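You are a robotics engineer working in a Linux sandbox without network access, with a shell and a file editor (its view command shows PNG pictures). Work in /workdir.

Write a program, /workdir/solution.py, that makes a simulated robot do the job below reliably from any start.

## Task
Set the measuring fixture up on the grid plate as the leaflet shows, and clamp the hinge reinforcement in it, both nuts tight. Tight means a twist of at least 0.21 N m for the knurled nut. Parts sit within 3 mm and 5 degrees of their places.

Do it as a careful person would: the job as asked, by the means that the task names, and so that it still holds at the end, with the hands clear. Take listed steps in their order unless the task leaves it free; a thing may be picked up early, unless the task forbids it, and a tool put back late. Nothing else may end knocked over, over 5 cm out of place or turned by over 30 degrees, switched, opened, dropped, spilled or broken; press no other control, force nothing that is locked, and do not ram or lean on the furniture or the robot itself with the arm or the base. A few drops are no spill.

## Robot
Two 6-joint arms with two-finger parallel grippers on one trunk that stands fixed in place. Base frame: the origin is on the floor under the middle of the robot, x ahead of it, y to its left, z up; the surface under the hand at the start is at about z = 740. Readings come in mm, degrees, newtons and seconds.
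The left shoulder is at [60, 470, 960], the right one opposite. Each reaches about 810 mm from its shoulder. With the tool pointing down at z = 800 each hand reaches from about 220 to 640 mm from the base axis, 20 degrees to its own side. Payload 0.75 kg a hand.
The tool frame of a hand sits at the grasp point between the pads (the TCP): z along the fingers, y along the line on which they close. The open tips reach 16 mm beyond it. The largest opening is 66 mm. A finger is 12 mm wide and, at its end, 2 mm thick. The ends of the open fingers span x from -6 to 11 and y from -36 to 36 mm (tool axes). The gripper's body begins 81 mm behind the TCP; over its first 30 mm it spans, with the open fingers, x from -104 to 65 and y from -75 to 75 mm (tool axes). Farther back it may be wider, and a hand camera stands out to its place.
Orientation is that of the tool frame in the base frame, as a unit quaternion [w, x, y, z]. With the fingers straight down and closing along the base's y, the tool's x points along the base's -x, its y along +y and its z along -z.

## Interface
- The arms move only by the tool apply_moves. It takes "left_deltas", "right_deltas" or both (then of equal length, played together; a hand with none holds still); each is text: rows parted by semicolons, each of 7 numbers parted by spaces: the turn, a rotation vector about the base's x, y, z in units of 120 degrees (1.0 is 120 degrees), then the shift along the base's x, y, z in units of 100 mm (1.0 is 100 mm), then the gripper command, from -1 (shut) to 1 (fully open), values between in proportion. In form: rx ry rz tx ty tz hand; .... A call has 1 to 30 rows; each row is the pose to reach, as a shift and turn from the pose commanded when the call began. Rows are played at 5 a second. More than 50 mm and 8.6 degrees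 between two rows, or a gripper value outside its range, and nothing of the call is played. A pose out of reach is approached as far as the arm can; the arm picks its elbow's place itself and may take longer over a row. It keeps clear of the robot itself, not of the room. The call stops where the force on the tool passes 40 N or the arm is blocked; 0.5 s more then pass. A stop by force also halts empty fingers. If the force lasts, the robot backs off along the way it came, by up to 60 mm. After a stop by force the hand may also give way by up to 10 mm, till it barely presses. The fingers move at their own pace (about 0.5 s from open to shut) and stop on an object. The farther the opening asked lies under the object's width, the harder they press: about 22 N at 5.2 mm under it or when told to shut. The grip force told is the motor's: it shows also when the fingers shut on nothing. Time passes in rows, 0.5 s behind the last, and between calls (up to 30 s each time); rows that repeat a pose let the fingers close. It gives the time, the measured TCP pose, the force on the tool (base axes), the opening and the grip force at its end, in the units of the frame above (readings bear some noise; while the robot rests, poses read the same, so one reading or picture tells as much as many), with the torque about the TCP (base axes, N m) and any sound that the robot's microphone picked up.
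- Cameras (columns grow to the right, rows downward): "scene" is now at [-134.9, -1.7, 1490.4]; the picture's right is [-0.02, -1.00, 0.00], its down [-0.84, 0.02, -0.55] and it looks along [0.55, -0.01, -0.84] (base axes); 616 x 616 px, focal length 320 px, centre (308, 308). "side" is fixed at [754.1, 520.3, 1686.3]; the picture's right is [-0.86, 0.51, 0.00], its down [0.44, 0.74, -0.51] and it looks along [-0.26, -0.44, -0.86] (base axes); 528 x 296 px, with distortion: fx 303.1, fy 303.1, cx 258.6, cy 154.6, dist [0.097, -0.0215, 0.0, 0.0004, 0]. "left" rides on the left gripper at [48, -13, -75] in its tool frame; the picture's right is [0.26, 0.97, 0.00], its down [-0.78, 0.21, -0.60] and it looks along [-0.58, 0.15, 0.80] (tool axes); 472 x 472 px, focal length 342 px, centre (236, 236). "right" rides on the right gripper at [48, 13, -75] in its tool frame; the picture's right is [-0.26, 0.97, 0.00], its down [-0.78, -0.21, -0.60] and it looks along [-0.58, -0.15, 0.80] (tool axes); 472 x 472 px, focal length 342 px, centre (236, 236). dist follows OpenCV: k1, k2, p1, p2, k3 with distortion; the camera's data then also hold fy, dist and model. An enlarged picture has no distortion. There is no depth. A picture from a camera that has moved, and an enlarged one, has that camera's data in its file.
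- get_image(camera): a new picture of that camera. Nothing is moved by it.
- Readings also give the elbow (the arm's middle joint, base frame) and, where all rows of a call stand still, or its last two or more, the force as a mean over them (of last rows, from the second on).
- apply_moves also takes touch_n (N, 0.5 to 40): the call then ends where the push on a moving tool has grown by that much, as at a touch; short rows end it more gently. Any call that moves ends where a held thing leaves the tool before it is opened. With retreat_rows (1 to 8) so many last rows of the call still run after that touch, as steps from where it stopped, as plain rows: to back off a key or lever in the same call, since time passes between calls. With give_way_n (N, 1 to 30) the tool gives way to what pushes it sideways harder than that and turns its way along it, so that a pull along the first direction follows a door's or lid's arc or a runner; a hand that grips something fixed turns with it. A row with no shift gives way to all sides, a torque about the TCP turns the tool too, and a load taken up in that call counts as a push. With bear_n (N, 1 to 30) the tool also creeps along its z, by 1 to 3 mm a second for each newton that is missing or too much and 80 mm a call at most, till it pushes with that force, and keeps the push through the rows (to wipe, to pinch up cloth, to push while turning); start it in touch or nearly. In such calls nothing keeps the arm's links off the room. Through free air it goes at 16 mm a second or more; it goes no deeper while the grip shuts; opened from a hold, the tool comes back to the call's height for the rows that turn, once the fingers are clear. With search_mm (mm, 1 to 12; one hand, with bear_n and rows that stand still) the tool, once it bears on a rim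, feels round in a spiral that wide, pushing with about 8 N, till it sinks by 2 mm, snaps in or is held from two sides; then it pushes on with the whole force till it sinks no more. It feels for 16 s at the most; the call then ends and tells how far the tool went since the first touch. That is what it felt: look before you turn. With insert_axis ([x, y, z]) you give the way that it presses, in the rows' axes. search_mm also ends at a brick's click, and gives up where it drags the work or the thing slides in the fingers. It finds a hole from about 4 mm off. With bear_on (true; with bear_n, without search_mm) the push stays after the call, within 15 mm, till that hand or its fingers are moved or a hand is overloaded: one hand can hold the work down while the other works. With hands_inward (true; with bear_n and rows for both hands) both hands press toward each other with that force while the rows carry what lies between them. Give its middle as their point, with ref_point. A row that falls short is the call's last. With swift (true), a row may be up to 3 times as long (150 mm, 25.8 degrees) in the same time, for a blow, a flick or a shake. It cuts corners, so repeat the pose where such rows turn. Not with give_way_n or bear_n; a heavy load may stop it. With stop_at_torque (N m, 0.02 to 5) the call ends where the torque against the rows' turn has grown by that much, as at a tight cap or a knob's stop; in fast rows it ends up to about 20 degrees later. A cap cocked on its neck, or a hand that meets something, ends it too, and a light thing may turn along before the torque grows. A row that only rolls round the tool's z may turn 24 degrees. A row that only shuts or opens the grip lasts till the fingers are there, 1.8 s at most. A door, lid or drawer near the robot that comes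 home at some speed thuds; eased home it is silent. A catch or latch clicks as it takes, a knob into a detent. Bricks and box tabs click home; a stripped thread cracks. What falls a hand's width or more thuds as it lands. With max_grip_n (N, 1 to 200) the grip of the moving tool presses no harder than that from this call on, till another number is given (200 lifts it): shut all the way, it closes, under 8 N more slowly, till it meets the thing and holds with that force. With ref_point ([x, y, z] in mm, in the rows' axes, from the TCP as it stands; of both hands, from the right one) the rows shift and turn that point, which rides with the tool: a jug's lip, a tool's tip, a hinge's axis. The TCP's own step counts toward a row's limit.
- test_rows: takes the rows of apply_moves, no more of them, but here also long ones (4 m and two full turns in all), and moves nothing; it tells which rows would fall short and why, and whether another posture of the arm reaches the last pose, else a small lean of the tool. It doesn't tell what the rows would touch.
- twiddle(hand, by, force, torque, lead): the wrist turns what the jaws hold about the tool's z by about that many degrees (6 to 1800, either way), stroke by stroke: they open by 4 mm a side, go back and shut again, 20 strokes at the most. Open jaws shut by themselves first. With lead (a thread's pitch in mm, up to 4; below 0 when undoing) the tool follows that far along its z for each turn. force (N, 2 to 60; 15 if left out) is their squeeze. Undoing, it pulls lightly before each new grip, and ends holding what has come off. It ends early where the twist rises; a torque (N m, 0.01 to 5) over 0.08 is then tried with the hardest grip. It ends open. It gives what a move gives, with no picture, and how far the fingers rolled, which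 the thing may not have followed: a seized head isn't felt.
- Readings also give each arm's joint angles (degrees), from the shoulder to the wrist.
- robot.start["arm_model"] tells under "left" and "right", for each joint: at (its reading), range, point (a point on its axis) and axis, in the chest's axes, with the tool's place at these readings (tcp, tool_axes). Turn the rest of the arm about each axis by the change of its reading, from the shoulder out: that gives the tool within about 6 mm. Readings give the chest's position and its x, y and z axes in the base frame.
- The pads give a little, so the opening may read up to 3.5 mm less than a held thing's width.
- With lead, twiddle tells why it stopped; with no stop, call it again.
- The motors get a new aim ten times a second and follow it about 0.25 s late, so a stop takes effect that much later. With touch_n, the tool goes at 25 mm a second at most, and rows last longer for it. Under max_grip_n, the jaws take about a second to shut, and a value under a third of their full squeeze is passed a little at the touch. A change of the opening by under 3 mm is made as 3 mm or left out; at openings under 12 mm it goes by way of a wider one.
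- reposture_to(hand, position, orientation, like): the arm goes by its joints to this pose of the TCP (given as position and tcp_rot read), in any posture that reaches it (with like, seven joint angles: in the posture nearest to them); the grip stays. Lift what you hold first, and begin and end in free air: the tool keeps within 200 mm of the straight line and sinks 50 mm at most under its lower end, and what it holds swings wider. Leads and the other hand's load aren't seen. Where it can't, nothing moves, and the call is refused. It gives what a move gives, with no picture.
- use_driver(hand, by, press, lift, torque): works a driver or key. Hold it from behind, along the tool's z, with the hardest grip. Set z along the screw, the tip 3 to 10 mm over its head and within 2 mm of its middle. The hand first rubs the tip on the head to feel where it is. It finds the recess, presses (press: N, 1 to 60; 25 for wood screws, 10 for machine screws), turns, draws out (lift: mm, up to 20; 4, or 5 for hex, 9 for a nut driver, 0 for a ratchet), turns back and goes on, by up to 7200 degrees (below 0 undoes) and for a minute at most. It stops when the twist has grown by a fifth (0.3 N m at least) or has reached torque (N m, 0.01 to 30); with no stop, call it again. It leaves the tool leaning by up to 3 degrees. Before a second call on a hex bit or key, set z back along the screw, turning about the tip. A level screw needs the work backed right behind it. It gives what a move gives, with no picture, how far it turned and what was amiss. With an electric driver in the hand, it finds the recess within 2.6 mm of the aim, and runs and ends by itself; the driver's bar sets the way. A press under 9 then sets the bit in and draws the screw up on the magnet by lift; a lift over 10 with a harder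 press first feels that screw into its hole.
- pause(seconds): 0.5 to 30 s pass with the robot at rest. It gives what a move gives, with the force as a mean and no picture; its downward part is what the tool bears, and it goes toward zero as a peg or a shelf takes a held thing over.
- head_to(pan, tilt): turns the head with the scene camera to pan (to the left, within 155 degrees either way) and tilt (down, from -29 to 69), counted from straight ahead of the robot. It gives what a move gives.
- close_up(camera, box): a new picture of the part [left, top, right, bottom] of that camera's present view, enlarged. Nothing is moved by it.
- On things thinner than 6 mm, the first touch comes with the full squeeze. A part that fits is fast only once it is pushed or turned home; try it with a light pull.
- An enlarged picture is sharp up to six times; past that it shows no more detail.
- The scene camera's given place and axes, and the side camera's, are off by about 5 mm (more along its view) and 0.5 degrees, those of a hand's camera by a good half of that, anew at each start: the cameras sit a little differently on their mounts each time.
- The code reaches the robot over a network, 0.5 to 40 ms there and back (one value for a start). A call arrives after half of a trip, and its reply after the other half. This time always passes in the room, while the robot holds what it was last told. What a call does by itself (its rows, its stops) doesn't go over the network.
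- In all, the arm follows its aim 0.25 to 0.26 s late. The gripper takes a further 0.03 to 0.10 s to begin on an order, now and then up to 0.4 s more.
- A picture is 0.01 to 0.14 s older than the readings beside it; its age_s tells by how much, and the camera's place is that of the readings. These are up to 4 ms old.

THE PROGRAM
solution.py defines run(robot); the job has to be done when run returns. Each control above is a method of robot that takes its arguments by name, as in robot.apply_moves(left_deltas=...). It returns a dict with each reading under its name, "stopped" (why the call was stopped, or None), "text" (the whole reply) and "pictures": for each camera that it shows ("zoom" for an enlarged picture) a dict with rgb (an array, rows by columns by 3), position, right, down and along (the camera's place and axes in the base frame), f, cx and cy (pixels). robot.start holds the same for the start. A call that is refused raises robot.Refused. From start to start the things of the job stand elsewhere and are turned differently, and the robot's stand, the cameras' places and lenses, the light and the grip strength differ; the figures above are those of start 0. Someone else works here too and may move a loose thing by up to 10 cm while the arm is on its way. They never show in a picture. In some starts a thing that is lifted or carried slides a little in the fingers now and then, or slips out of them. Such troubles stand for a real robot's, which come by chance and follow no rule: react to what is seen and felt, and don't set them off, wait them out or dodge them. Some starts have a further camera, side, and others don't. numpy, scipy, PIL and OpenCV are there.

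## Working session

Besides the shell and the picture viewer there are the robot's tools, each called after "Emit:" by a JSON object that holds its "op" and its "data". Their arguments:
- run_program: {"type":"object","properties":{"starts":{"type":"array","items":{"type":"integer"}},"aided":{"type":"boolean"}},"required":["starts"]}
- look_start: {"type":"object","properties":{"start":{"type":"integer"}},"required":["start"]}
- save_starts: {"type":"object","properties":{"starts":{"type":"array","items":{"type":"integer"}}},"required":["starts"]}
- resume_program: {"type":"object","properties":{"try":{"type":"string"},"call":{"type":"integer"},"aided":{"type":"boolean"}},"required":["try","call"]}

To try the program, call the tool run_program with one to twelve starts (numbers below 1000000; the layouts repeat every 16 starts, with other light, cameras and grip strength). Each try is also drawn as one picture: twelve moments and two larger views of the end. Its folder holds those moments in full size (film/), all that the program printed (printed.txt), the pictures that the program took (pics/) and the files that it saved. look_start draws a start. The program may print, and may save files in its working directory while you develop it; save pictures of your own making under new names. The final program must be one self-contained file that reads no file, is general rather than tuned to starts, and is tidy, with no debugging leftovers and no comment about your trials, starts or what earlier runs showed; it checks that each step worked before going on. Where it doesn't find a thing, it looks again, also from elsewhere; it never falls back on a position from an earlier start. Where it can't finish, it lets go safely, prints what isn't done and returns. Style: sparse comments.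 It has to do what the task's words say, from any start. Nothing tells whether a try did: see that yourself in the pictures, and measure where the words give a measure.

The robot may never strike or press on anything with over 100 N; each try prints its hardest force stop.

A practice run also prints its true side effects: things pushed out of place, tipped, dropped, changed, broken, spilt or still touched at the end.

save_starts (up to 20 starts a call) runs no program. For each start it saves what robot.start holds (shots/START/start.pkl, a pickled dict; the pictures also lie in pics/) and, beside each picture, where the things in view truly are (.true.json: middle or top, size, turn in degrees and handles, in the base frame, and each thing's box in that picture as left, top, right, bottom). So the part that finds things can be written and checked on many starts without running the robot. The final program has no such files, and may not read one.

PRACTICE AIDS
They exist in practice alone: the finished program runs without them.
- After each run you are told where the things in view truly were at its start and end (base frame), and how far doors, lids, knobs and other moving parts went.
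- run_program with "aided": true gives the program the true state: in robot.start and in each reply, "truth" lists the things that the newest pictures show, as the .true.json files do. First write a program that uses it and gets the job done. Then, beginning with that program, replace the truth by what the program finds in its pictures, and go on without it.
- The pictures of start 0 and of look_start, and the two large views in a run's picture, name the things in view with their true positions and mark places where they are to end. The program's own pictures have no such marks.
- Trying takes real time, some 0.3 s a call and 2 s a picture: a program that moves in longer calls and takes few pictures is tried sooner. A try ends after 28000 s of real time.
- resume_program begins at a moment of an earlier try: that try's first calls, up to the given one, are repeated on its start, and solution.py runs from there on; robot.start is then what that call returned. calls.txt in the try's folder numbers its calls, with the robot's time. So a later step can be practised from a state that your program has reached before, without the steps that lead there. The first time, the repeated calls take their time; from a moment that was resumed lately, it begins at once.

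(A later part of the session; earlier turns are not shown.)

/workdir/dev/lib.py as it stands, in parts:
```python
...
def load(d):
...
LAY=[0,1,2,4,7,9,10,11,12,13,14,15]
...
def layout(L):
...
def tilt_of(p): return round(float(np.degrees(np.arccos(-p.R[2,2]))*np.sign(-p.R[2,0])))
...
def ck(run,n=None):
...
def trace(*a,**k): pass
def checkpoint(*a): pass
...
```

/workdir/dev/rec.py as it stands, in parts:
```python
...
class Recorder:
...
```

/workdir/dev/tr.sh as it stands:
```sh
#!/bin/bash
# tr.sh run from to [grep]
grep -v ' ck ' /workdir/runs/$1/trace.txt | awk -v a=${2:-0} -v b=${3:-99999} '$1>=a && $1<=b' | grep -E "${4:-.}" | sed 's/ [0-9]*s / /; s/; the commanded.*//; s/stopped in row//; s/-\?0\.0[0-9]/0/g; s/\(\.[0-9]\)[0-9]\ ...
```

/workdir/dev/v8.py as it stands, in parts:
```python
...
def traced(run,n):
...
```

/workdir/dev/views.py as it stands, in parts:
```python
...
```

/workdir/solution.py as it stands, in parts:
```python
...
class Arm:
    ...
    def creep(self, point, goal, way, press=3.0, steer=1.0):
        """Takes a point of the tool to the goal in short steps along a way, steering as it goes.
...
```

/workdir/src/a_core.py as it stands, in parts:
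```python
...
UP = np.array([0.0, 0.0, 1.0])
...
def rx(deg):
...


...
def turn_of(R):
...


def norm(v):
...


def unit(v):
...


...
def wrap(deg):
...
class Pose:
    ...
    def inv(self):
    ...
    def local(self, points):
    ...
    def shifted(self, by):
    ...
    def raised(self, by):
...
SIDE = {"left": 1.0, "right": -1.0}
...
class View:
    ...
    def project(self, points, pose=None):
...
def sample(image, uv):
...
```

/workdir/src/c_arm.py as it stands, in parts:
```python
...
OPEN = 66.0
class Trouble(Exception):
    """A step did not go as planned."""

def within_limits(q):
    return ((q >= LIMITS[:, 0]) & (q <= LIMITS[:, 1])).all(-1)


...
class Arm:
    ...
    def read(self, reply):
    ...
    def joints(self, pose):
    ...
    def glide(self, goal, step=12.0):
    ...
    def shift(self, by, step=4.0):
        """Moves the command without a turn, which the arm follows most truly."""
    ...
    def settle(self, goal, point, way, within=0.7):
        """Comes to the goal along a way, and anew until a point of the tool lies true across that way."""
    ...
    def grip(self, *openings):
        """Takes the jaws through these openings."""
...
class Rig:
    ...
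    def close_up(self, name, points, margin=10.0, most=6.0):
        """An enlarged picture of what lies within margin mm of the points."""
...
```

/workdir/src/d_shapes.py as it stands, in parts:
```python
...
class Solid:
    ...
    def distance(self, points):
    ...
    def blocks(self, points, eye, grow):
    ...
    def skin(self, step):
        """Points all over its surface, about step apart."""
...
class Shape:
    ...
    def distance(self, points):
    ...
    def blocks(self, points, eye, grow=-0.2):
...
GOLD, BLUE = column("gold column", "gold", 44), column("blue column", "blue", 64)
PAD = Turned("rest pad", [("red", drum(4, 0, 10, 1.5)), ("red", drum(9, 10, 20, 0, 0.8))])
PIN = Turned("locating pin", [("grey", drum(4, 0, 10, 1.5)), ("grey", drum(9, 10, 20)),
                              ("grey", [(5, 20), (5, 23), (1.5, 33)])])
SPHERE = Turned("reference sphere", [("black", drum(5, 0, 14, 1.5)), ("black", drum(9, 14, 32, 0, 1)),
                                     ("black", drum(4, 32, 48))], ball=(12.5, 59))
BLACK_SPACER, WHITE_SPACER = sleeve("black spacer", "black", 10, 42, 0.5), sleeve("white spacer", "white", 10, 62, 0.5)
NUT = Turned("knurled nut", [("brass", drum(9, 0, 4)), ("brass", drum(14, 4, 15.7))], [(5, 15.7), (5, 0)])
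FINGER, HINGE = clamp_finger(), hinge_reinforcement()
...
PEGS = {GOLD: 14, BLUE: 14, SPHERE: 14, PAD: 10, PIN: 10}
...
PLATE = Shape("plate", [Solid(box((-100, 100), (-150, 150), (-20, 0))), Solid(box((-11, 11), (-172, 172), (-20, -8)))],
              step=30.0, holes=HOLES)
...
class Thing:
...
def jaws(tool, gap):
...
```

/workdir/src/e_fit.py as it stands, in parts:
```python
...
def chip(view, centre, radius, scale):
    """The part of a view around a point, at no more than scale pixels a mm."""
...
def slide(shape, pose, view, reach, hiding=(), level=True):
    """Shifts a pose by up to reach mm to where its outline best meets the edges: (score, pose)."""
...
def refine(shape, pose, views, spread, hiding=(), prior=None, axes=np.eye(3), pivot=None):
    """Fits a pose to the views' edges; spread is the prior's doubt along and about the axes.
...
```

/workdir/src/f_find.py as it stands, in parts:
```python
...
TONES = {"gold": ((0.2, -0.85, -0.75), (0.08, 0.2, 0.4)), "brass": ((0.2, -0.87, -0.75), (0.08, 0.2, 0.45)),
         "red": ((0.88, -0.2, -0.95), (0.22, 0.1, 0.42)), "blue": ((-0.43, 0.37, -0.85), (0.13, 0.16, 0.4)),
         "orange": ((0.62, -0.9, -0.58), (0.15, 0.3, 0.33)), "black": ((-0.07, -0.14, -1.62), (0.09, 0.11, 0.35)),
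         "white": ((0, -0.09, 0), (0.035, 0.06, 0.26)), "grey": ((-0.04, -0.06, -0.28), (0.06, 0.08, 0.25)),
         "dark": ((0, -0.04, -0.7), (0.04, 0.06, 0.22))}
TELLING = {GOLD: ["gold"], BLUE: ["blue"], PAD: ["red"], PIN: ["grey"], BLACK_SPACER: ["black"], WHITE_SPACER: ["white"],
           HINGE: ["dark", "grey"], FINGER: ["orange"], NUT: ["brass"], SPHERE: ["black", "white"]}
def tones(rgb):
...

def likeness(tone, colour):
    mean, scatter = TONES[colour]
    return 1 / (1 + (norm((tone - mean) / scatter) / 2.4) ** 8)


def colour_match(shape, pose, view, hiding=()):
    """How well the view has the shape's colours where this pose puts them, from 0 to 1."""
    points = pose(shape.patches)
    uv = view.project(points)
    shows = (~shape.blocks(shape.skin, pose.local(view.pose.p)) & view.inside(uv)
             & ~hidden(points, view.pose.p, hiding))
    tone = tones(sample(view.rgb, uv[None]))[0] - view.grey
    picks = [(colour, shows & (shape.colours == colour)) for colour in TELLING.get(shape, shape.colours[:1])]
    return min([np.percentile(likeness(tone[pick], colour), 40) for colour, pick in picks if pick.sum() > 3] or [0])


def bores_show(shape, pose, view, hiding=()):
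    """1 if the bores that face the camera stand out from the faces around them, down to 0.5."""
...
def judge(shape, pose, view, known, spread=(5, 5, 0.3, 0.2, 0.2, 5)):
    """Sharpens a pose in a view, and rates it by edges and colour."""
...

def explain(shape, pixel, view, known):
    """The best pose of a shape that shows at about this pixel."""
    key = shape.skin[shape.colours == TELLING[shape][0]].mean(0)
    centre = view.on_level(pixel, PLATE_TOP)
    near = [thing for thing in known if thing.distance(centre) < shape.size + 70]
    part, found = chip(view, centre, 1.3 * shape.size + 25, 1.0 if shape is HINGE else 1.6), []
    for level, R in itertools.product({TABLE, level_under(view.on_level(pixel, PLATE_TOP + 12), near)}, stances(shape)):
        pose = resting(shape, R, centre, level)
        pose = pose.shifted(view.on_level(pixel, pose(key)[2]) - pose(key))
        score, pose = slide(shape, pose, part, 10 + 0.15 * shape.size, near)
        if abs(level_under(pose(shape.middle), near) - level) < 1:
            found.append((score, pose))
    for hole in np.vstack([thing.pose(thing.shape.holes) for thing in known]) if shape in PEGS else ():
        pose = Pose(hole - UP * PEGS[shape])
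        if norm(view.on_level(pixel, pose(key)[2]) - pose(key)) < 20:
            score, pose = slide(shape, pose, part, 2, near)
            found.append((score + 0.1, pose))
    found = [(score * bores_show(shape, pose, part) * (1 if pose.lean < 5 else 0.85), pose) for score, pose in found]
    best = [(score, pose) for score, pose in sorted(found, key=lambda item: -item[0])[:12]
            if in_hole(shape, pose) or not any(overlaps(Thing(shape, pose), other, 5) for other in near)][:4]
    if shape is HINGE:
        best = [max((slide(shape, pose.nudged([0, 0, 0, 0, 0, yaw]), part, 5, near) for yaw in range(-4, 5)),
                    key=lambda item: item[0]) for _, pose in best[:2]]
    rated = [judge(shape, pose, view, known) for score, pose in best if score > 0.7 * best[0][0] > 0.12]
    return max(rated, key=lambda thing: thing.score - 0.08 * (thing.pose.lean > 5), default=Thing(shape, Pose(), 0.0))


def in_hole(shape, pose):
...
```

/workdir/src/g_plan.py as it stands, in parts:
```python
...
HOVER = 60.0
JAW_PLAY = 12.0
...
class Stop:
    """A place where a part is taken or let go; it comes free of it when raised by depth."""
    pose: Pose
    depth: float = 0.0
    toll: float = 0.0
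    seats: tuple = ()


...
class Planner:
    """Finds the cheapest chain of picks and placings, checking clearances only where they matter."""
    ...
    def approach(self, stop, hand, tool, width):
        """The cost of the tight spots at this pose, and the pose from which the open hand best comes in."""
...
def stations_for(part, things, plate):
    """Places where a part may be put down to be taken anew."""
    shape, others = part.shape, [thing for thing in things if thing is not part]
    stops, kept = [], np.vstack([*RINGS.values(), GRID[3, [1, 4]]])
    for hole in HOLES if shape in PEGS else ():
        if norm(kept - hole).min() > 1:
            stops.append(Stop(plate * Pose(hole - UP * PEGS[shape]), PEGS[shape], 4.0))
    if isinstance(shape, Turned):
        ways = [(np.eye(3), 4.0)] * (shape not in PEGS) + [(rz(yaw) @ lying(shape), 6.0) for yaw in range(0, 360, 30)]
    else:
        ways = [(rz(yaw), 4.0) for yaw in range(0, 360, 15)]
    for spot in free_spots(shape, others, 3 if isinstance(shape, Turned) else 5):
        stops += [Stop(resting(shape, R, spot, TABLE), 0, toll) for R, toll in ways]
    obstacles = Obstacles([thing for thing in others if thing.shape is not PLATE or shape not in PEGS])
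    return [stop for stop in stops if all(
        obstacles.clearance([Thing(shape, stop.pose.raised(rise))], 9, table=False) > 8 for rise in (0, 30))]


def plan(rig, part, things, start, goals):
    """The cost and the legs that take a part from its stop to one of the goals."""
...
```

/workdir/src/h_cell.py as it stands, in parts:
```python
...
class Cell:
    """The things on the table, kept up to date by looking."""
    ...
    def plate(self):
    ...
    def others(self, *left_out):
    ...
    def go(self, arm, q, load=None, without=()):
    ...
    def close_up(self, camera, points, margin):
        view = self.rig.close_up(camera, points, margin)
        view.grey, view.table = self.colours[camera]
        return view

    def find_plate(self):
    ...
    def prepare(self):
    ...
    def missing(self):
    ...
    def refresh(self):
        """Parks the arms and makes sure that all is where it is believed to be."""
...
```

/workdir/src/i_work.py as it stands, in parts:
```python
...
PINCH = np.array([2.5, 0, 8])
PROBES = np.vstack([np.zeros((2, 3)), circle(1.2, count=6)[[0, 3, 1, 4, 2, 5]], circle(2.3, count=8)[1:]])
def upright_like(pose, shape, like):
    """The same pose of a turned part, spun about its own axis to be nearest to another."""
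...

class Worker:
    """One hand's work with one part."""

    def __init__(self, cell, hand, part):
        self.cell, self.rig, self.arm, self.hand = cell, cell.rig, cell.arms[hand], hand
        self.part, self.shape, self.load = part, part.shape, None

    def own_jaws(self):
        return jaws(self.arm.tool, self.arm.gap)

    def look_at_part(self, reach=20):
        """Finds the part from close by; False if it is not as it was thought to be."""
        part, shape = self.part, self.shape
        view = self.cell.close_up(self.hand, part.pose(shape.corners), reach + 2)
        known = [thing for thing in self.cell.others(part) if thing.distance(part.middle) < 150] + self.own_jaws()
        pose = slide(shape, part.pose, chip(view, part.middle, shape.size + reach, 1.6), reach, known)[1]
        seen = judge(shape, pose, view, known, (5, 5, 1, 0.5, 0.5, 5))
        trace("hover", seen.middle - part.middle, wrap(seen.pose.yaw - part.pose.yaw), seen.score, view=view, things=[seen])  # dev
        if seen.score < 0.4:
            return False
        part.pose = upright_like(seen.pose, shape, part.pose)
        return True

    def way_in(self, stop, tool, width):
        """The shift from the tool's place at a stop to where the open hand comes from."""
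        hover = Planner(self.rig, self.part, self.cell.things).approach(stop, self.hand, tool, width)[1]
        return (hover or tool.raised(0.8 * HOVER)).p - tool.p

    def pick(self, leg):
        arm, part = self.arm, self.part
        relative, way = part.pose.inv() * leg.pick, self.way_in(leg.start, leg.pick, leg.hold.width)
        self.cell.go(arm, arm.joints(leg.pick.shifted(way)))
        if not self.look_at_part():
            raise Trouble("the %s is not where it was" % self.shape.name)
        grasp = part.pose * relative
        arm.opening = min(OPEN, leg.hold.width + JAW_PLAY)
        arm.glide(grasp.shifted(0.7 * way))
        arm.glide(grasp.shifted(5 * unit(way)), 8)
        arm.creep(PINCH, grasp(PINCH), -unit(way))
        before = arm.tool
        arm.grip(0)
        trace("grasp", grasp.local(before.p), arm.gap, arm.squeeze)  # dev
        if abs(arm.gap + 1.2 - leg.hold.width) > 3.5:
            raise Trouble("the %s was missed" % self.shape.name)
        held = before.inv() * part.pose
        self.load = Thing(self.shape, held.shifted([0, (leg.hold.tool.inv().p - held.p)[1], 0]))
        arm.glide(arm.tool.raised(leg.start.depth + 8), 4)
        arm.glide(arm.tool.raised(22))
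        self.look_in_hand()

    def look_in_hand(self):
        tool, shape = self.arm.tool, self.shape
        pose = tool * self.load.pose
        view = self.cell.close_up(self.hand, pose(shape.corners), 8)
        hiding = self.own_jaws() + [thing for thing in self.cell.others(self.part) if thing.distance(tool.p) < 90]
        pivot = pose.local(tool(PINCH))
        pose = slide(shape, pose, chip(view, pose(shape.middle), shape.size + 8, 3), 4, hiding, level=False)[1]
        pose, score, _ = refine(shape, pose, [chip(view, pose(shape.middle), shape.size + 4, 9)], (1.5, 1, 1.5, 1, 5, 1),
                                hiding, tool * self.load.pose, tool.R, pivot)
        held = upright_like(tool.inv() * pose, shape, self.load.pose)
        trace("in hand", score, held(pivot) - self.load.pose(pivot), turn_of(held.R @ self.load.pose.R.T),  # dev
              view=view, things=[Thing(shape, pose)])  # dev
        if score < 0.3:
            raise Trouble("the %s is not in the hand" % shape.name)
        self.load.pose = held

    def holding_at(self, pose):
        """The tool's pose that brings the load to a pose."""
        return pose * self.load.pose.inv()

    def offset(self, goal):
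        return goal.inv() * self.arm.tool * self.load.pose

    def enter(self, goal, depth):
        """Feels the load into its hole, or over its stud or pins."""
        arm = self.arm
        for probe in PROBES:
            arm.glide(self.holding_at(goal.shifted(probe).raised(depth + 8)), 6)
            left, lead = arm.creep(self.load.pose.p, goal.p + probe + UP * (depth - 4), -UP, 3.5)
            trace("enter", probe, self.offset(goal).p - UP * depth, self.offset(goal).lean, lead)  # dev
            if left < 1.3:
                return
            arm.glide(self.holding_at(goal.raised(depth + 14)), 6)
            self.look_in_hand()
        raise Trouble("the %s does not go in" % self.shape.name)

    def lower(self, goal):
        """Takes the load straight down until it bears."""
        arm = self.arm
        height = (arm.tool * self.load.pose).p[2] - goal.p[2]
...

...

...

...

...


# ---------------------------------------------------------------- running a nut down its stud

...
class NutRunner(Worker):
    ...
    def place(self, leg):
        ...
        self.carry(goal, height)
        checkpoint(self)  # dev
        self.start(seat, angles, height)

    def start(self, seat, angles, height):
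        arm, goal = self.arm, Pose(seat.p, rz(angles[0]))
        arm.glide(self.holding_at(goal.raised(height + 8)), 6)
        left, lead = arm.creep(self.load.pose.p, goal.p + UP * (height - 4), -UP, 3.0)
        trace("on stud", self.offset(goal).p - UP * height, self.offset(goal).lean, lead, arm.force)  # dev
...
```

```bash
cd /workdir/dev && ./tr.sh 017_start12 105 122; cat > v9.py <<'E'
from v8 import *
import glob
for run,n in (('017_start12',113),('017_start13',445),('017_start13',494)):
    k=max(m for m in (int(f.split('ck')[-1][:-4]) for f in glob.glob('/workdir/runs/%s/ck*.pkl'%run)) if m<n); cell=ck(run,k)
    v,(t,)=traced(run,n); known=[x for x in cell.things if norm(x.middle-t.middle)>12 and x.distance(t.middle)<150]
    part=chip(v,t.middle,t.shape.size+6,5)
    for kn in ((),known):
        p,s,_=refine(t.shape,t.pose,[part],(5,5,1,.5,.5,5),kn); print('edge %.2f col %.2f bore %.2f'%(s,colour_match(t.shape,p,part,kn),bores_show(t.shape,p,part,kn)),p.p-t.pose.p)
    uv=part.project(t.pose(t.shape.patches)); tone=tones(sample(part.rgb,uv[None]))[0]-v.grey; sh=~t.shape.blocks(t.shape.skin,t.pose.local(v.pose.p))
    for c in TELLING[t.shape]: print(c,np.percentile(tone[sh&(t.shape.colours==c)],[20,50,80],axis=0).T.round(2).tolist())
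E
python3 v9.py; python3 views.py 017_start12:113 017_start13:445,494 017_start7:421
```

```text
110 ===== gold column 3.4 ((left 50)) [-5.3 0 33.2] 22
113 hover [-1.2 -4.6 -0.3] -14.9 0.3
113 TROUBLE the gold column is not where it was
119 ===== gold column 3.4 ((left 50)) [-5.3 0 33.2] 22
122 hover [-1.4 -4.1 0] -6.7 0.3
122 TROUBLE the gold column is not where it was
edge 0.74 col 0.99 bore 1.00 [-0.2  -1.48 -0.1 ]
edge 0.74 col 0.99 bore 1.00 [-0.2  -1.48 -0.1 ]
gold [[0.23, 0.27, 0.29], [-1.04, -0.95, -0.87], [-0.91, -0.82, -0.67]]
edge 0.53 col 0.35 bore 1.00 [ 0.03 -0.01 -0.05]
edge 0.53 col 0.35 bore 1.00 [ 0.03 -0.01 -0.05]
dark [[0.02, 0.02, 0.04], [-0.17, -0.15, -0.08], [-1.09, -1.04, -0.9]]
grey [[-0.07, -0.04, -0.03], [-0.08, -0.04, -0.03], [-0.87, -0.52, -0.39]]
edge 0.62 col 0.56 bore 1.00 [-0.02  0.02  0.07]
edge 0.62 col 0.56 bore 1.00 [-0.02  0.02  0.07]
dark [[0.0, 0.02, 0.03], [-0.14, -0.12, -0.07], [-1.2, -1.05, -0.95]]
grey [[-0.03, -0.01, -0.01], [-0.14, -0.03, -0.01], [-0.91, -0.61, -0.35]]
```

View /workdir/tmp/a.png

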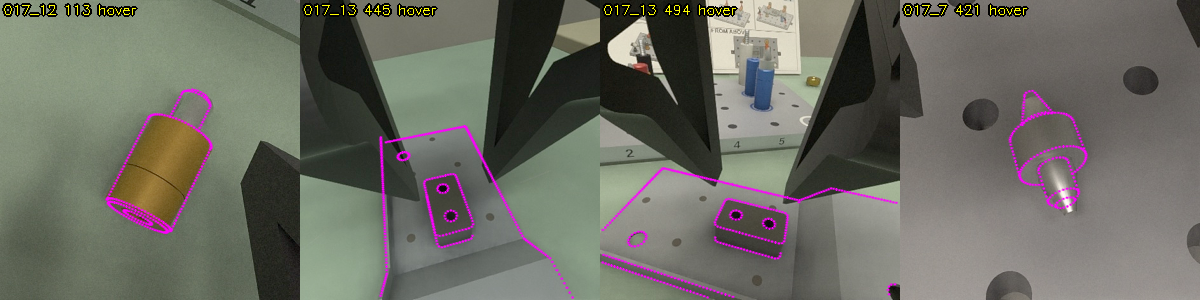

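```bash
cd /workdir && cat > dev/ed.py <<'E'
def sub(f,a,b,c=1):
    f='/workdir/src/'+f; s=open(f).read(); assert a in s,(f,a); open(f,'w').write(s.replace(a,b,c))
def cut(f,a,b,new):
    f='/workdir/src/'+f; s=open(f).read(); i=s.index(a); j=s.index(b,i) if b else len(s); open(f,'w').write(s[:i]+new+s[j:])
E
cd dev && python3 - <<'E'
from ed import *
sub('f_find.py','''def likeness(tone, colour):
    mean, scatter = TONES[colour]
    return 1 / (1 + (norm((tone - mean) / scatter) / 2.4) ** 8)''','''def likeness(tone, colour, shade=0.0):
    """From 0 to 1; a tone may be darker by shade at no cost."""
    mean, scatter = TONES[colour]
    miss = tone - mean
    miss[..., 2] += np.clip(-miss[..., 2], 0, shade)
    return 1 / (1 + (norm(miss / scatter) / 2.4) ** 8)''')
sub('f_find.py','''    return min([np.percentile(likeness(tone[pick], colour), 40) for colour, pick in picks if pick.sum() > 3] or [0])''',
'''    return min([np.percentile(likeness(tone[pick], colour, view.shade), 40)
                for colour, pick in picks if pick.sum() > 3] or [0])''')
sub('h_cell.py','''        view.grey, view.table = self.colours[camera]
''','''        view.grey, view.table = self.colours[camera]
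        view.shade = 0.45 if camera in SIDE else 0.0
''')
sub('f_find.py','def explain(shape, pixel, view, known):\n    """The best pose of a shape that shows at about this pixel."""\n    key = shape.skin[shape.colours == TELLING[shape][0]].mean(0)\n',
'''def key_point(shape):
    return shape.skin[shape.colours == TELLING[shape][0]].mean(0)


def explain(shape, pixel, view, known):
    """The best pose of a shape whose key point shows at about this pixel."""
    key = key_point(shape)
''')
cut('i_work.py','class Worker:','# ---------------------------------------------------------------- running','''class Worker:
    """One hand's work with one part."""

    def __init__(self, cell, hand, part):
        self.cell, self.rig, self.arm, self.hand = cell, cell.rig, cell.arms[hand], hand
        self.part, self.shape, self.load = part, part.shape, None

    def surroundings(self):
        near = [thing for thing in self.cell.others(self.part) if thing.distance(self.arm.tool.p) < 210]
        return near + jaws(self.arm.tool, self.arm.gap)

    def look_at_part(self, reach, anew=False):
        """Finds the part within reach of where it was; anew, in whatever way it may rest."""
        part, shape, known = self.part, self.shape, self.surroundings()
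        view = self.cell.close_up(self.hand, part.pose(shape.corners), reach + 2)
        pose = slide(shape, part.pose, chip(view, part.middle, shape.size + reach, 1.6), reach, known)[1]
        seen = judge(shape, judge(shape, pose, view, known).pose, view, known, (5, 5, 1, 0.5, 0.5, 5))
        if anew and not part.placed and (seen.score < 0.6 or part.pose.lean > 45):
            other = explain(shape, view.project(part.pose(key_point(shape))), view, known + [Thing(PLATE, self.cell.plate)])
            other = judge(shape, other.pose, view, known, (5, 5, 1, 0.5, 0.5, 5))
            seen = other if other.score > seen.score + 0.04 else seen
        trace("look", seen.middle - part.middle, wrap(seen.pose.yaw - part.pose.yaw), seen.score, view=view, things=[seen])  # dev
        if seen.score < 0.35:
            raise Trouble("the %s is not where it was" % shape.name)
        part.pose, part.depth = upright_like(seen.pose, shape, part.pose), part.depth if part.placed else seen.depth

    def way_in(self, stop, tool, width):
        """The shift from the tool's place at a stop to where the open hand comes from."""
        hover = Planner(self.rig, self.part, self.cell.things).approach(stop, self.hand, tool, width)[1]
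        return (hover or tool.raised(0.8 * HOVER)).p - tool.p

    def pick(self, leg):
        arm, part, planned = self.arm, self.part, self.part.pose
        relative, back = planned.inv() * leg.pick, self.way_in(leg.start, leg.pick, leg.hold.width)
        self.cell.go(arm, arm.joints(leg.pick.shifted(back)))
        self.look_at_part(20, anew=True)
        change = planned.inv() * part.pose
        if norm(change(self.shape.middle) - self.shape.middle) > 8 or norm(turn_of(change.R)) > 10:
            raise Surprise("the %s lies otherwise than thought" % self.shape.name)
        arm.opening, way = min(OPEN, leg.hold.width + JAW_PLAY), -unit(back)
        arm.glide((part.pose * relative).shifted(0.75 * back))
        arm.glide((part.pose * relative).shifted(-24 * way), 8)
        self.look_at_part(5)
        grasp = part.pose * relative
        arm.settle(grasp.shifted(-3 * way), PINCH, way, 1.0)
        if arm.advance(PINCH, grasp(PINCH), way)[0] > 2.5:
            raise Trouble("the hand does not get down to the %s" % self.shape.name)
        self.close(leg.hold.width)
        self.lift(part.depth)

    def close(self, width):
        arm, before = self.arm, self.arm.tool
        arm.grip(width + 6, width + 2, 0)
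        trace("grasp", before.local(self.part.middle), arm.gap, arm.squeeze)  # dev
        if abs(arm.gap + 1.2 - width) > 3.5:
            raise Trouble("the %s was missed" % self.shape.name)
        held = before.inv() * self.part.pose
        centre = self.shape.middle * [0, 0, 1] if self.shape is not HINGE else [0, 6, 10]
        self.load, self.part.placed = Thing(self.shape, held.shifted([0, -held(centre)[1], 0])), False

    def lift(self, depth):
        self.arm.glide(self.arm.tool.raised(depth + 8), 4)
        self.arm.glide(self.arm.tool.raised(22))
        self.look_in_hand()

    def look_in_hand(self):
        tool, shape, hiding = self.arm.tool, self.shape, self.surroundings()
        pose = tool * self.load.pose
        view = self.cell.close_up(self.hand, pose(shape.corners), 8)
        pivot = pose.local(tool(PINCH))
        pose = slide(shape, pose, chip(view, pose(shape.middle), shape.size + 8, 3), 4, hiding, level=False)[1]
        pose, score, _ = refine(shape, pose, [chip(view, pose(shape.middle), shape.size + 4, 9)], (1.5, 1, 1.5, 1, 5, 1),
                                hiding, tool * self.load.pose, tool.R, pivot)
        held = upright_like(tool.inv() * pose, shape, self.load.pose)
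        trace("in hand", score, held(pivot) - self.load.pose(pivot), turn_of(held.R @ self.load.pose.R.T),  # dev
              view=view, things=[Thing(shape, pose)])  # dev
        if score < 0.3 or self.arm.gap < 8:
            raise Trouble("the %s is not in the hand" % shape.name)
        self.load.pose = held

    def holding_at(self, pose):
        """The tool's pose that brings the load to a pose."""
        return pose * self.load.pose.inv()

    def offset(self, goal):
        return goal.inv() * self.arm.tool * self.load.pose

    def carry(self, goal, depth):
        self.cell.go(self.arm, self.arm.joints(self.holding_at(goal.raised(depth + 16))), self.load, [self.part])
        self.look_in_hand()

    def enter(self, goal, depth):
        """Feels the load into its hole, or over its stud or pins."""
        arm = self.arm
        for probe in PROBES:
            arm.settle(self.holding_at(goal.shifted(probe).raised(depth + 3)), self.load.pose.p, -UP)
            left, lead = arm.advance(self.load.pose.p, goal.p + UP * (depth - 4.5), -UP, 3.5)
            trace("enter", probe, self.offset(goal).p - UP * depth, self.offset(goal).lean, lead)  # dev
            if left < 1.3:
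                return
            arm.glide(self.holding_at(goal.raised(depth + 14)), 6)
            self.look_in_hand()
        raise Trouble("the %s does not go in" % self.shape.name)

    def sink(self, goal):
        """Takes the entered load down to the goal."""
        arm = self.arm
        arm.shift(-UP * max(self.offset(goal).p[2] - 4, 0))
        left, lead = arm.advance(self.load.pose.p, goal.p, -UP, 5)
        trace("home", self.offset(goal).p, self.offset(goal).lean, lead, arm.force)  # dev
        if left > 3:
            raise Trouble("the %s sticks" % self.shape.name)

    def set_down(self, goal):
        """Takes the load straight down until it bears."""
        self.arm.glide(self.holding_at(goal.raised(4)), 6)
        _, lead = self.arm.advance(self.load.pose.p, goal.p - 2.5 * UP, -UP, 1.5)
        trace("down", self.offset(goal).p, self.offset(goal).lean, lead)  # dev
        self.arm.shift(UP * lead)

    def release(self, stop, width):
        self.part.pose = upright_like(stop.seat, self.shape, self.arm.tool * self.load.pose)
        self.part.depth, self.load = stop.depth + stop.drop, None
        self.arm.grip(width - 3.5, width - 3.5, width, width, width + 4, width + JAW_PLAY)
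        self.withdraw(stop, width)

    def withdraw(self, stop, width):
        self.arm.glide(self.arm.tool.shifted(self.way_in(stop, self.arm.tool, width)), 10)

    def place(self, leg):
        stop = leg.stop
        goal = upright_like(stop.pose, self.shape, leg.place * self.load.pose)
        self.carry(goal, stop.depth)
        if stop.depth:
            self.enter(goal, stop.depth)
            self.sink(goal)
        else:
            self.set_down(goal)
        self.release(stop, leg.hold.width)
        self.look_at_part(5, anew=True)


''')
sub('c_arm.py','''def within_limits''','''class Surprise(Trouble):
    """A closer look calls for a new plan."""


def within_limits''')
sub('g_plan.py','''    """A place where a part is taken or let go; it comes free of it when raised by depth."""
    pose: Pose
    depth: float = 0.0
    toll: float = 0.0
    seats: tuple = ()
''','''    """Where a part is taken, or let go to sink by drop; it comes free of it when raised by depth."""
    pose: Pose
    depth: float = 0.0
    toll: float = 0.0
    drop: float = 0.0
    seats: tuple = ()

    @property
    def seat(self):
        return self.pose.raised(-self.drop)
''')
sub('g_plan.py','stops.append(Stop(plate * Pose(hole - UP * PEGS[shape]), PEGS[shape], 4.0))','stops.append(Stop(plate * Pose(hole - UP * (PEGS[shape] - 1)), PEGS[shape] - 1, 4.0, 1.0))')
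sub('i_work.py','''        left, lead = arm.creep(self.load.pose.p, goal.p + UP * (height - 4), -UP, 3.0)''','''        left, lead = arm.advance(self.load.pose.p, goal.p + UP * (height - 4), -UP, 3.0)''')
sub('i_work.py','''arm.glide(self.holding_at(goal.raised(height + 8)), 6)''','''arm.settle(self.holding_at(goal.raised(height + 3)), self.load.pose.p, -UP)''')
sub('i_work.py','''        checkpoint(self)  # dev
        self.start(seat, angles, height)''','''        self.args = seat, angles, height  # dev
        checkpoint(self)  # dev
        self.start(seat, angles, height)''')
E
cat > ../src/j_job.py <<'E'


# ---------------------------------------------------------------- the job

@dataclass(eq=False)
class Step:
    """A part's place in the plate's frame, how deep it is set in, and from how high it is let go."""
    shape: Shape
    place: tuple
    depth: float
    drop: float


STEPS = [Step(GOLD, (25, 75, -14), 14, 3), Step(GOLD, (-25, 75, -14), 14, 3),
         Step(BLUE, (25, -75, -14), 14, 3), Step(BLUE, (-25, -75, -14), 14, 3),
         Step(PAD, (25, 75, 20), 10, 3), Step(PAD, (25, -75, 40), 10, 3),
         Step(PIN, (-25, 75, 20), 10, 3), Step(PIN, (-25, -75, 40), 10, 3),
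         Step(BLACK_SPACER, (75, 75, 0), 62, 2.5), Step(WHITE_SPACER, (75, -75, 0), 82, 2.5),
         Step(HINGE, (0, 0, 40), 13, 1.5),
         Step(FINGER, (75, 75, 42), 20, 1.5), Step(FINGER, (75, -75, 62), 20, 1.5),
         Step(NUT, (75, 75, 52), 10, 0), Step(NUT, (75, -75, 72), 10, 0),
         Step(SPHERE, (-75, 125, -14), 14, 3), Step(SPHERE, (-75, -125, -14), 14, 3)]


class Job:
    def __init__(self, robot):
        self.cell = Cell(robot)
        self.rig, self.worker = self.cell.rig, None

    def seat(self, step):
        return self.cell.plate * Pose(step.place)

    def open_steps(self):
        return [step for step in STEPS if not any(
            thing.placed and thing.shape is step.shape and norm(thing.pose.p - self.seat(step).p) < 5
            for thing in self.cell.things)]

    def goal(self, step, things):
        seat = self.seat(step)
        bearing = (HINGE, FINGER) if step.shape in (FINGER, NUT) else ()
        seats = tuple(thing for thing in things if thing.placed and (thing.distance(seat.p) < 3 or thing.shape in bearing))
        return Stop(seat.raised(step.drop), step.depth - step.drop, 0, step.drop, seats)

    def choose(self, step):
        """The part to take next, and its legs."""
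        things, goal = self.cell.things, self.goal(step, self.cell.things)
        loose = [thing for thing in things if thing.shape is step.shape and not thing.placed]
        for part in sorted(loose, key=lambda thing: -thing.pose.p[1] * np.sign(step.place[1])):
            cost, legs = plan(self.rig, part, things, Stop(part.pose, part.depth), [goal])
            if legs:
                trace("=====", step.shape.name, cost, [(leg.hand, round(180 - leg.place.lean)) for leg in legs], legs[0].hold.tool.p)  # dev
                return part, legs[0], legs[0].stop is goal
        raise Trouble("no way was found to bring a %s" % step.shape.name)

    def advance(self, step):
        part, leg, final = self.choose(step)
        self.worker = (NutRunner if final and step.shape is NUT else Worker)(self.cell, leg.hand, part)
        self.worker.pick(leg)
        self.worker.place(leg)
        if final:
            miss = self.seat(step).inv() * part.pose
            if norm(miss.p) > 2.5 or norm(turn_of(upright_like(miss, part.shape, Pose()).R)) > 3.5:
                raise Trouble("the %s does not sit in its place" % part.shape.name)
            part.pose, part.placed, part.depth = self.seat(step), True, step.depth

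    def recover(self):
        worker, self.worker = self.worker, None
        if worker:
            if worker.load and worker.arm.gap > 8:
                raise RuntimeError("holding")
            worker.arm.grip(max(worker.arm.opening, worker.arm.gap + JAW_PLAY, 30))
            worker.arm.glide(worker.arm.tool.raised(25))

    def work(self):
        failures = {step: 0 for step in STEPS}
        while steps := self.open_steps():
            try:
                self.worker = None
                checkpoint(self)  # dev
                self.cell.refresh()
                self.advance(steps[0])
            except Trouble as trouble:
                trace("TROUBLE", str(trouble))  # dev
                failures[steps[0]] += 1
                self.recover()
                if failures[steps[0]] > 4:
                    raise
E
cat > x8.py <<'E'
def run(robot):
    robot=Recorder(robot); job=Job(robot)
    try:
        job.cell.prepare(); trace('missing',[s.name for s in job.cell.missing()]); job.work()
    except Exception as e:
        trace(_tb.format_exc()[-500:]); print(repr(e))
E
cat > p1.py <<'E'
from lib import *
import time
exec(open('why.py').read())
def world(L):
    rig,things=layout(L)
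    if L==14: [t for t in things if t.shape is PAD and t.pose.p[1]<0][0].pose=Pose([393,-169,760],rx(180)); [t for t in things if t.shape is PIN and t.pose.p[2]>745][0].pose.p[1]-=50
    for t in things: t.depth=PEGS[t.shape] if in_hole(t.shape,t.pose) else 0
    job=Job.__new__(Job); job.cell=Cell.__new__(Cell); job.cell.rig=job.rig=rig; job.cell.things=things; job.cell.arms=rig.arms
    return job
def short(sh): return sh.name.split()[-1 if sh in(PAD,PIN,NUT,SPHERE,FINGER) else 0][:4]
if __name__=='__main__':
  for L in (map(int,sys.argv[1:]) if sys.argv[1:] else LAY):
    job=world(L); things=job.cell.things; rig=job.rig; t0=time.time(); out=[]
    for step in STEPS:
        sh=step.shape; goal=job.goal(step,things)
        c=sorted([t for t in things if t.shape is sh and not t.placed],key=lambda t:-t.pose.p[1]*np.sign(step.place[1]))
        for part in c:
            t1=time.time(); cost,legs=plan(rig,part,things,Stop(part.pose,part.depth),[goal])
            if legs: break
        out.append('%s:%s%s'%(short(sh),'%.0f'%cost+''.join('%s%d'%(l.hand[0].upper(),tilt_of(l.place)) for l in legs) if legs else 'FAIL','(%.0fs)'%(time.time()-t1) if time.time()-t1>3 else ''))
        part.pose=goal.seat; part.placed=True
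    print(L,'y%d %.0fs'%(rig.calibration.plate.p[1],time.time()-t0),*out)
E
(python3 p1.py 0 1 2 4 7 9 > ../tmp/o1 2>&1 & python3 p1.py 10 11 12 13 14 15 > ../tmp/o2 2>&1; wait; cat ../tmp/o1 ../tmp/o2); python3 build.py rec.py x8.py
```

```text
0 y-34 4s gold:2L40 gold:1L35 blue:5L25R25 blue:5L50 pad:2L35 pad:1R20 pin:2L20 pin:2R35 blac:8R10L40 whit:2R30 hing:3R-40 fing:9R0L45 fing:2R35 nut:4L45 nut:3R35 sphe:1L5 sphe:2R30
1 y164 1s gold:0L0 gold:0L0 blue:1L30 blue:2L40 pad:1L5 pad:2L20 pin:1L0 pin:1L15 blac:0L15 whit:6L-50 hing:FAIL fing:1L30 fing:8R-5L35 nut:1L20 nut:7R5L35 sphe:3L35 sphe:2L35
2 y71 1s gold:4L40 gold:0L5 blue:2R40 blue:2L-35 pad:2L15 pad:3L-45 pin:4L50 pin:2L35 blac:6R20L25 whit:5R45 hing:FAIL fing:5L45 fing:8R55 nut:2L25 nut:5R50 sphe:4L-50 sphe:4L45
4 y77 2s gold:0L15 gold:0L5 blue:6L60 blue:2L30 pad:1L15 pad:3L35 pin:1L5 pin:FAIL blac:5R10L25 whit:6L50 hing:FAIL fing:6R-10L25 fing:7R55 nut:6R5L25 nut:5R50 sphe:0L0 sphe:2L-35
7 y-131 0s gold:5L50 gold:1R20 blue:0R10 blue:6R50 pad:6L50 pad:9L35R20 pin:3L40 pin:1R0 blac:3R40 whit:1R20 hing:2R20 fing:5R-40 fing:2R-20 nut:3R40 nut:1R20 sphe:2L25 sphe:5R50
9 y-28 2s gold:2L-35 gold:1L20 blue:6L15R30 blue:8L55 pad:2L35 pad:9L35R25 pin:1L20 pin:FAIL blac:3L40 whit:2R35 hing:11R-40R-45 fing:10R-10L-40 fing:2R-35 nut:3L40 nut:3R35 sphe:4L45 sphe:6L-60
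10 y65 5s gold:0L15 gold:3L40 blue:13L36L55 blue:2L-35 pad:1L15 pad:3L40 pin:1L5 pin:2L-35 blac:1L25 whit:4R45 hing:FAIL fing:7R-10L25 fing:11R0R55 nut:6R5L25 nut:4R50 sphe:0L0 sphe:2L40
11 y-135 2s gold:5L50 gold:3L40 blue:0R20 blue:FAIL pad:6L50 pad:11L30R20 pin:4L40 pin:2R25 blac:3R40 whit:0R20 hing:FAIL fing:9R-30 fing:1R15 nut:3R-45 nut:1R20 sphe:7L55 sphe:0R5
12 y-27 2s gold:2L40 gold:4L-45 blue:4R45 blue:5L50 pad:3L-35 pad:8L10R30 pin:1L20 pin:1R20 blac:5L45 whit:2R35 hing:9R20R-35 fing:10R-10L40 fing:7R0R-35 nut:7R55 nut:2R35 sphe:0L5 sphe:6L50
13 y60 1s gold:0L15 gold:0L5 blue:7L60 blue:2L35 pad:1L20 pad:3L40 pin:2L30 pin:3L55 blac:4L45 whit:4R45 hing:7R15L25 fing:6R0L30 fing:11R0R55 nut:8R30L25 nut:4R45 sphe:0L0 sphe:2L35
14 y-82 2s gold:2R35 gold:1R30 blue:7L40R15 blue:12L60R5 pad:4L40 pad:FAIL pin:2L35 pin:7R60 blac:4R45 whit:1R25 hing:9R30R30 fing:7R50 fing:2R20 nut:5R50 nut:FAIL sphe:1L15 sphe:13L55R5
15 y-134 2s gold:1R30 gold:0R20 blue:6L35R10 blue:6L35R10 pad:6L45 pad:11L35R10 pin:2R30 pin:1R0 blac:3R-40 whit:1R15 hing:1R20 fing:3R-35 fing:1R15 nut:3R40 nut:FAIL sphe:2L20 sphe:2R35
1998 lines
```

Emit:
{"op": "run_program", "data": {"starts": [0,7,12,13]}}

```text
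start 0: the program ran to its end; ended at 301 s after 232 calls; force stops 0; side effects: fx column3 is still touched; picture: runs/022_start0/film.png
truly, at the start (base frame, mm): short gold column middle [726.0, 355.0, 762.0], turned 174.0 degrees; locating pin middle [376.0, 129.0, 757.0], turned -74.0 degrees; short gold column middle [688.0, 270.0, 762.0], turned 30.0 degrees; rest pad middle [588.0, 386.0, 750.0], turned 179.0 degrees; tall blue column middle [542.0, 159.0, 772.0], turned -159.0 degrees; locating pin middle [432.0, 390.0, 757.0], turned -25.0 degrees; tall blue column middle [518.0, 214.0, 772.0], turned -121.0 degrees; rest pad middle [413.0, 14.0, 750.0], turned 127.0 degrees; reference sphere middle [281.0, 221.0, 776.0], turned -102.0 degrees; reference sphere middle [278.0, 139.0, 776.0], turned -32.0 degrees; hinge reinforcement middle [580.0, -472.0, 755.0], turned 84.0 degrees; short black spacer middle [392.0, -200.0, 761.0], turned -140.0 degrees; clamp finger middle [463.0, -251.0, 745.0], turned 115.0 degrees; long white spacer middle [283.0, -97.0, 771.0], turned -120.0 degrees; clamp finger middle [721.0, -328.0, 745.0], turned -61.0 degrees; knurled nut middle [484.0, -372.0, 748.0], turned 100.0 degrees
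truly, at the end (base frame, mm): short gold column middle [555.0, 45.0, 768.0], turned 123.0 degrees; locating pin middle [376.0, 129.0, 757.0], turned -74.0 degrees; short gold column middle [505.0, 45.0, 768.0], turned -11.0 degrees; rest pad middle [588.0, 386.0, 750.0], turned 179.0 degrees; tall blue column middle [555.0, -105.0, 778.0], turned 170.0 degrees; locating pin middle [432.0, 390.0, 757.0], turned -25.0 degrees; tall blue column middle [506.0, -106.0, 778.0], turned 139.0 degrees; rest pad middle [413.0, 14.0, 750.0], turned 127.0 degrees; reference sphere middle [281.0, 221.0, 776.0], turned -102.0 degrees; reference sphere middle [278.0, 139.0, 776.0], turned -32.0 degrees; hinge reinforcement middle [580.0, -472.0, 755.0], turned 84.0 degrees; short black spacer middle [392.0, -200.0, 761.0], turned -140.0 degrees; clamp finger middle [463.0, -251.0, 745.0], turned 115.0 degrees; long white spacer middle [283.0, -97.0, 771.0], turned -120.0 degrees; clamp finger middle [721.0, -328.0, 745.0], turned -61.0 degrees; knurled nut middle [484.0, -372.0, 748.0], turned 100.0 degrees
RuntimeError('holding')

start 7: the program ran to its end; ended at 727 s after 575 calls; force stops 0; side effects: fx nut0 is still touched; picture: runs/022_start7/film.png
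truly, at the start (base frame, mm): short gold column middle [583.0, 333.0, 762.0], turned 53.0 degrees; locating pin middle [404.0, 155.0, 757.0], turned 178.0 degrees; short gold column middle [369.0, -181.0, 762.0], turned 138.0 degrees; rest pad middle [701.0, 249.0, 750.0], turned -106.0 degrees; tall blue column middle [556.0, 70.0, 772.0], turned -27.0 degrees; locating pin middle [408.0, -77.0, 757.0], turned -143.0 degrees; tall blue column middle [326.0, -40.0, 772.0], turned 150.0 degrees; rest pad middle [400.0, 323.0, 750.0], turned 42.0 degrees; reference sphere middle [682.0, -97.0, 776.0], turned 131.0 degrees; reference sphere middle [306.0, 209.0, 776.0], turned 143.0 degrees; hinge reinforcement middle [621.0, -490.0, 755.0], turned 106.0 degrees; short black spacer middle [485.0, -617.0, 761.0], turned 39.0 degrees; clamp finger middle [351.0, -269.0, 745.0], turned -17.0 degrees; long white spacer middle [401.0, -335.0, 771.0], turned -33.0 degrees; clamp finger middle [421.0, -498.0, 745.0], turned 51.0 degrees; knurled nut middle [606.0, -318.0, 748.0], turned -148.0 degrees
truly, at the end (base frame, mm): short gold column middle [555.0, -55.0, 768.0], turned 94.0 degrees; locating pin middle [505.0, -55.0, 796.0], turned 68.0 degrees; short gold column middle [505.0, -55.0, 768.0], turned 97.0 degrees; tall blue column middle [505.0, -205.0, 778.0], turned -126.0 degrees; locating pin middle [505.0, -205.0, 816.0], turned -153.0 degrees; tall blue column middle [555.0, -205.0, 778.0], turned 119.0 degrees; reference sphere middle [682.0, -97.0, 776.0], turned 131.0 degrees; reference sphere middle [306.0, 209.0, 776.0], turned 143.0 degrees; hinge reinforcement middle [530.0, -130.0, 815.0], turned -90.0 degrees; short black spacer middle [604.0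, -55.0, 781.0], turned 0.0 degrees; clamp finger middle [582.0, -55.0, 807.0], turned -90.0 degrees; long white spacer middle [605.0, -205.0, 791.0], turned 18.0 degrees; clamp finger middle [582.0, -205.0, 827.0], turned -91.0 degrees; knurled nut middle [605.0, -55.0, 828.0], turned 167.0 degrees; knurled nut middle [518.0, -386.0, 748.0], turned 49.0 degrees; leaflet middle [835.0, -65.0, 873.0], turned -85.0 degrees
RuntimeError('holding')

start 12: the program ran to its end; ended at 7018 s after 6013 calls; force stops 0; side effects: none; picture: runs/022_start12/film.png
truly, at the start (base frame, mm): short gold column middle [742.0, 401.0, 762.0], turned -72.0 degrees; locating pin middle [423.0, 152.0, 757.0], turned 122.0 degrees; short gold column middle [371.0, 108.0, 751.0], turned -89.0 degrees; rest pad middle [497.0, 268.0, 750.0], turned 44.0 degrees; tall blue column middle [267.0, 183.0, 772.0], turned 84.0 degrees; locating pin middle [363.0, 46.0, 757.0], turned -116.0 degrees; tall blue column middle [576.0, 433.0, 772.0], turned 48.0 degrees; rest pad middle [397.0, 391.0, 750.0], turned -95.0 degrees; reference sphere middle [394.0, 343.0, 776.0], turned 12.0 degrees; reference sphere middle [670.0, 115.0, 776.0], turned -146.0 degrees; hinge reinforcement middle [631.0, -261.0, 755.0], turned 101.0 degrees; short black spacer middle [371.0, -186.0, 761.0], turned 23.0 degrees; clamp finger middle [314.0, -235.0, 745.0], turned -82.0 degrees; long white spacer middle [430.0, -310.0, 771.0], turned -163.0 degrees; clamp finger middle [561.0, -444.0, 745.0], turned 81.0 degrees; knurled nut middle [485.0, -302.0, 748.0], turned 158.0 degrees
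truly, at the end (base frame, mm): short gold column middle [555.0, 45.0, 768.0], turned -80.0 degrees; locating pin middle [423.0, 152.0, 757.0], turned 122.0 degrees; short gold column middle [505.0, 45.0, 768.0], turned -169.0 degrees; rest pad middle [455.0, 45.0, 760.0], turned 100.0 degrees; tall blue column middle [555.0, -105.0, 778.0], turned -32.0 degrees; locating pin middle [363.0, 46.0, 757.0], turned -116.0 degrees; tall blue column middle [505.0, -105.0, 778.0], turned 88.0 degrees; reference sphere middle [394.0, 343.0, 776.0], turned 12.0 degrees; reference sphere middle [670.0, 115.0, 776.0], turned -146.0 degrees; hinge reinforcement middle [631.0, -261.0, 755.0], turned 101.0 degrees; short black spacer middle [371.0, -186.0, 761.0], turned 23.0 degrees; clamp finger middle [314.0, -235.0, 745.0], turned -82.0 degrees; long white spacer middle [430.0, -310.0, 771.0], turned -163.0 degrees; clamp finger middle [561.0, -444.0, 745.0], turned 81.0 degrees; knurled nut middle [485.0, -302.0, 748.0], turned 158.0 degrees; knurled nut middle [573.0, -497.0, 748.0], turned -82.0 degrees
Trouble('the hand does not get down to the rest pad')

start 13: the program ran to its end; ended at 814 s after 656 calls; force stops 0; side effects: fx nut1 is still touched; picture: runs/022_start13/film.png
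truly, at the start (base frame, mm): short gold column middle [520.0, 416.0, 762.0], turned 35.0 degrees; locating pin middle [358.0, 202.0, 749.0], turned 88.0 degrees; short gold column middle [331.0, 342.0, 762.0], turned 61.0 degrees; rest pad middle [449.0, 243.0, 750.0], turned -47.0 degrees; tall blue column middle [499.0, 252.0, 751.0], turned -4.0 degrees; locating pin middle [701.0, 401.0, 757.0], turned 115.0 degrees; tall blue column middle [471.0, 512.0, 772.0], turned -33.0 degrees; rest pad middle [658.0, 193.0, 750.0], turned -31.0 degrees; reference sphere middle [565.0, 497.0, 776.0], turned 30.0 degrees; reference sphere middle [516.0, 508.0, 776.0], turned 103.0 degrees; hinge reinforcement middle [634.0, -326.0, 755.0], turned 172.0 degrees; short black spacer middle [418.0, -138.0, 761.0], turned 98.0 degrees; clamp finger middle [533.0, -189.0, 745.0], turned 38.0 degrees; long white spacer middle [353.0, 30.0, 771.0], turned -59.0 degrees; clamp finger middle [284.0, -81.0, 745.0], turned 122.0 degrees; knurled nut middle [509.0, -434.0, 748.0], turned 0.0 degrees
truly, at the end (base frame, mm): short gold column middle [555.0, 145.0, 768.0], turned 5.0 degrees; locating pin middle [505.0, -5.0, 816.0], turned 80.0 degrees; short gold column middle [505.0, 145.0, 768.0], turned 50.0 degrees; tall blue column middle [555.0, -5.0, 778.0], turned 172.0 degrees; locating pin middle [505.0, 145.0, 796.0], turned 105.0 degrees; tall blue column middle [505.0, -5.0, 778.0], turned -23.0 degrees; reference sphere middle [565.0, 497.0, 776.0], turned 30.0 degrees; reference sphere middle [516.0, 508.0, 776.0], turned 103.0 degrees; hinge reinforcement middle [530.0, 70.0, 815.0], turned -90.0 degrees; short black spacer middle [605.0, 146.0, 781.0], turned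 86.0 degrees; clamp finger middle [582.0, -6.0, 827.0], turned -89.0 degrees; long white spacer middle [605.0, -6.0, 791.0], turned -139.0 degrees; clamp finger middle [582.0, 146.0, 807.0], turned -90.0 degrees; knurled nut middle [509.0, -434.0, 748.0], turned 0.0 degrees; knurled nut middle [605.0, 145.0, 828.0], turned 174.0 degrees; column holder middle [590.0, 370.0, 751.0], turned -90.0 degrees
RuntimeError('holding')
```

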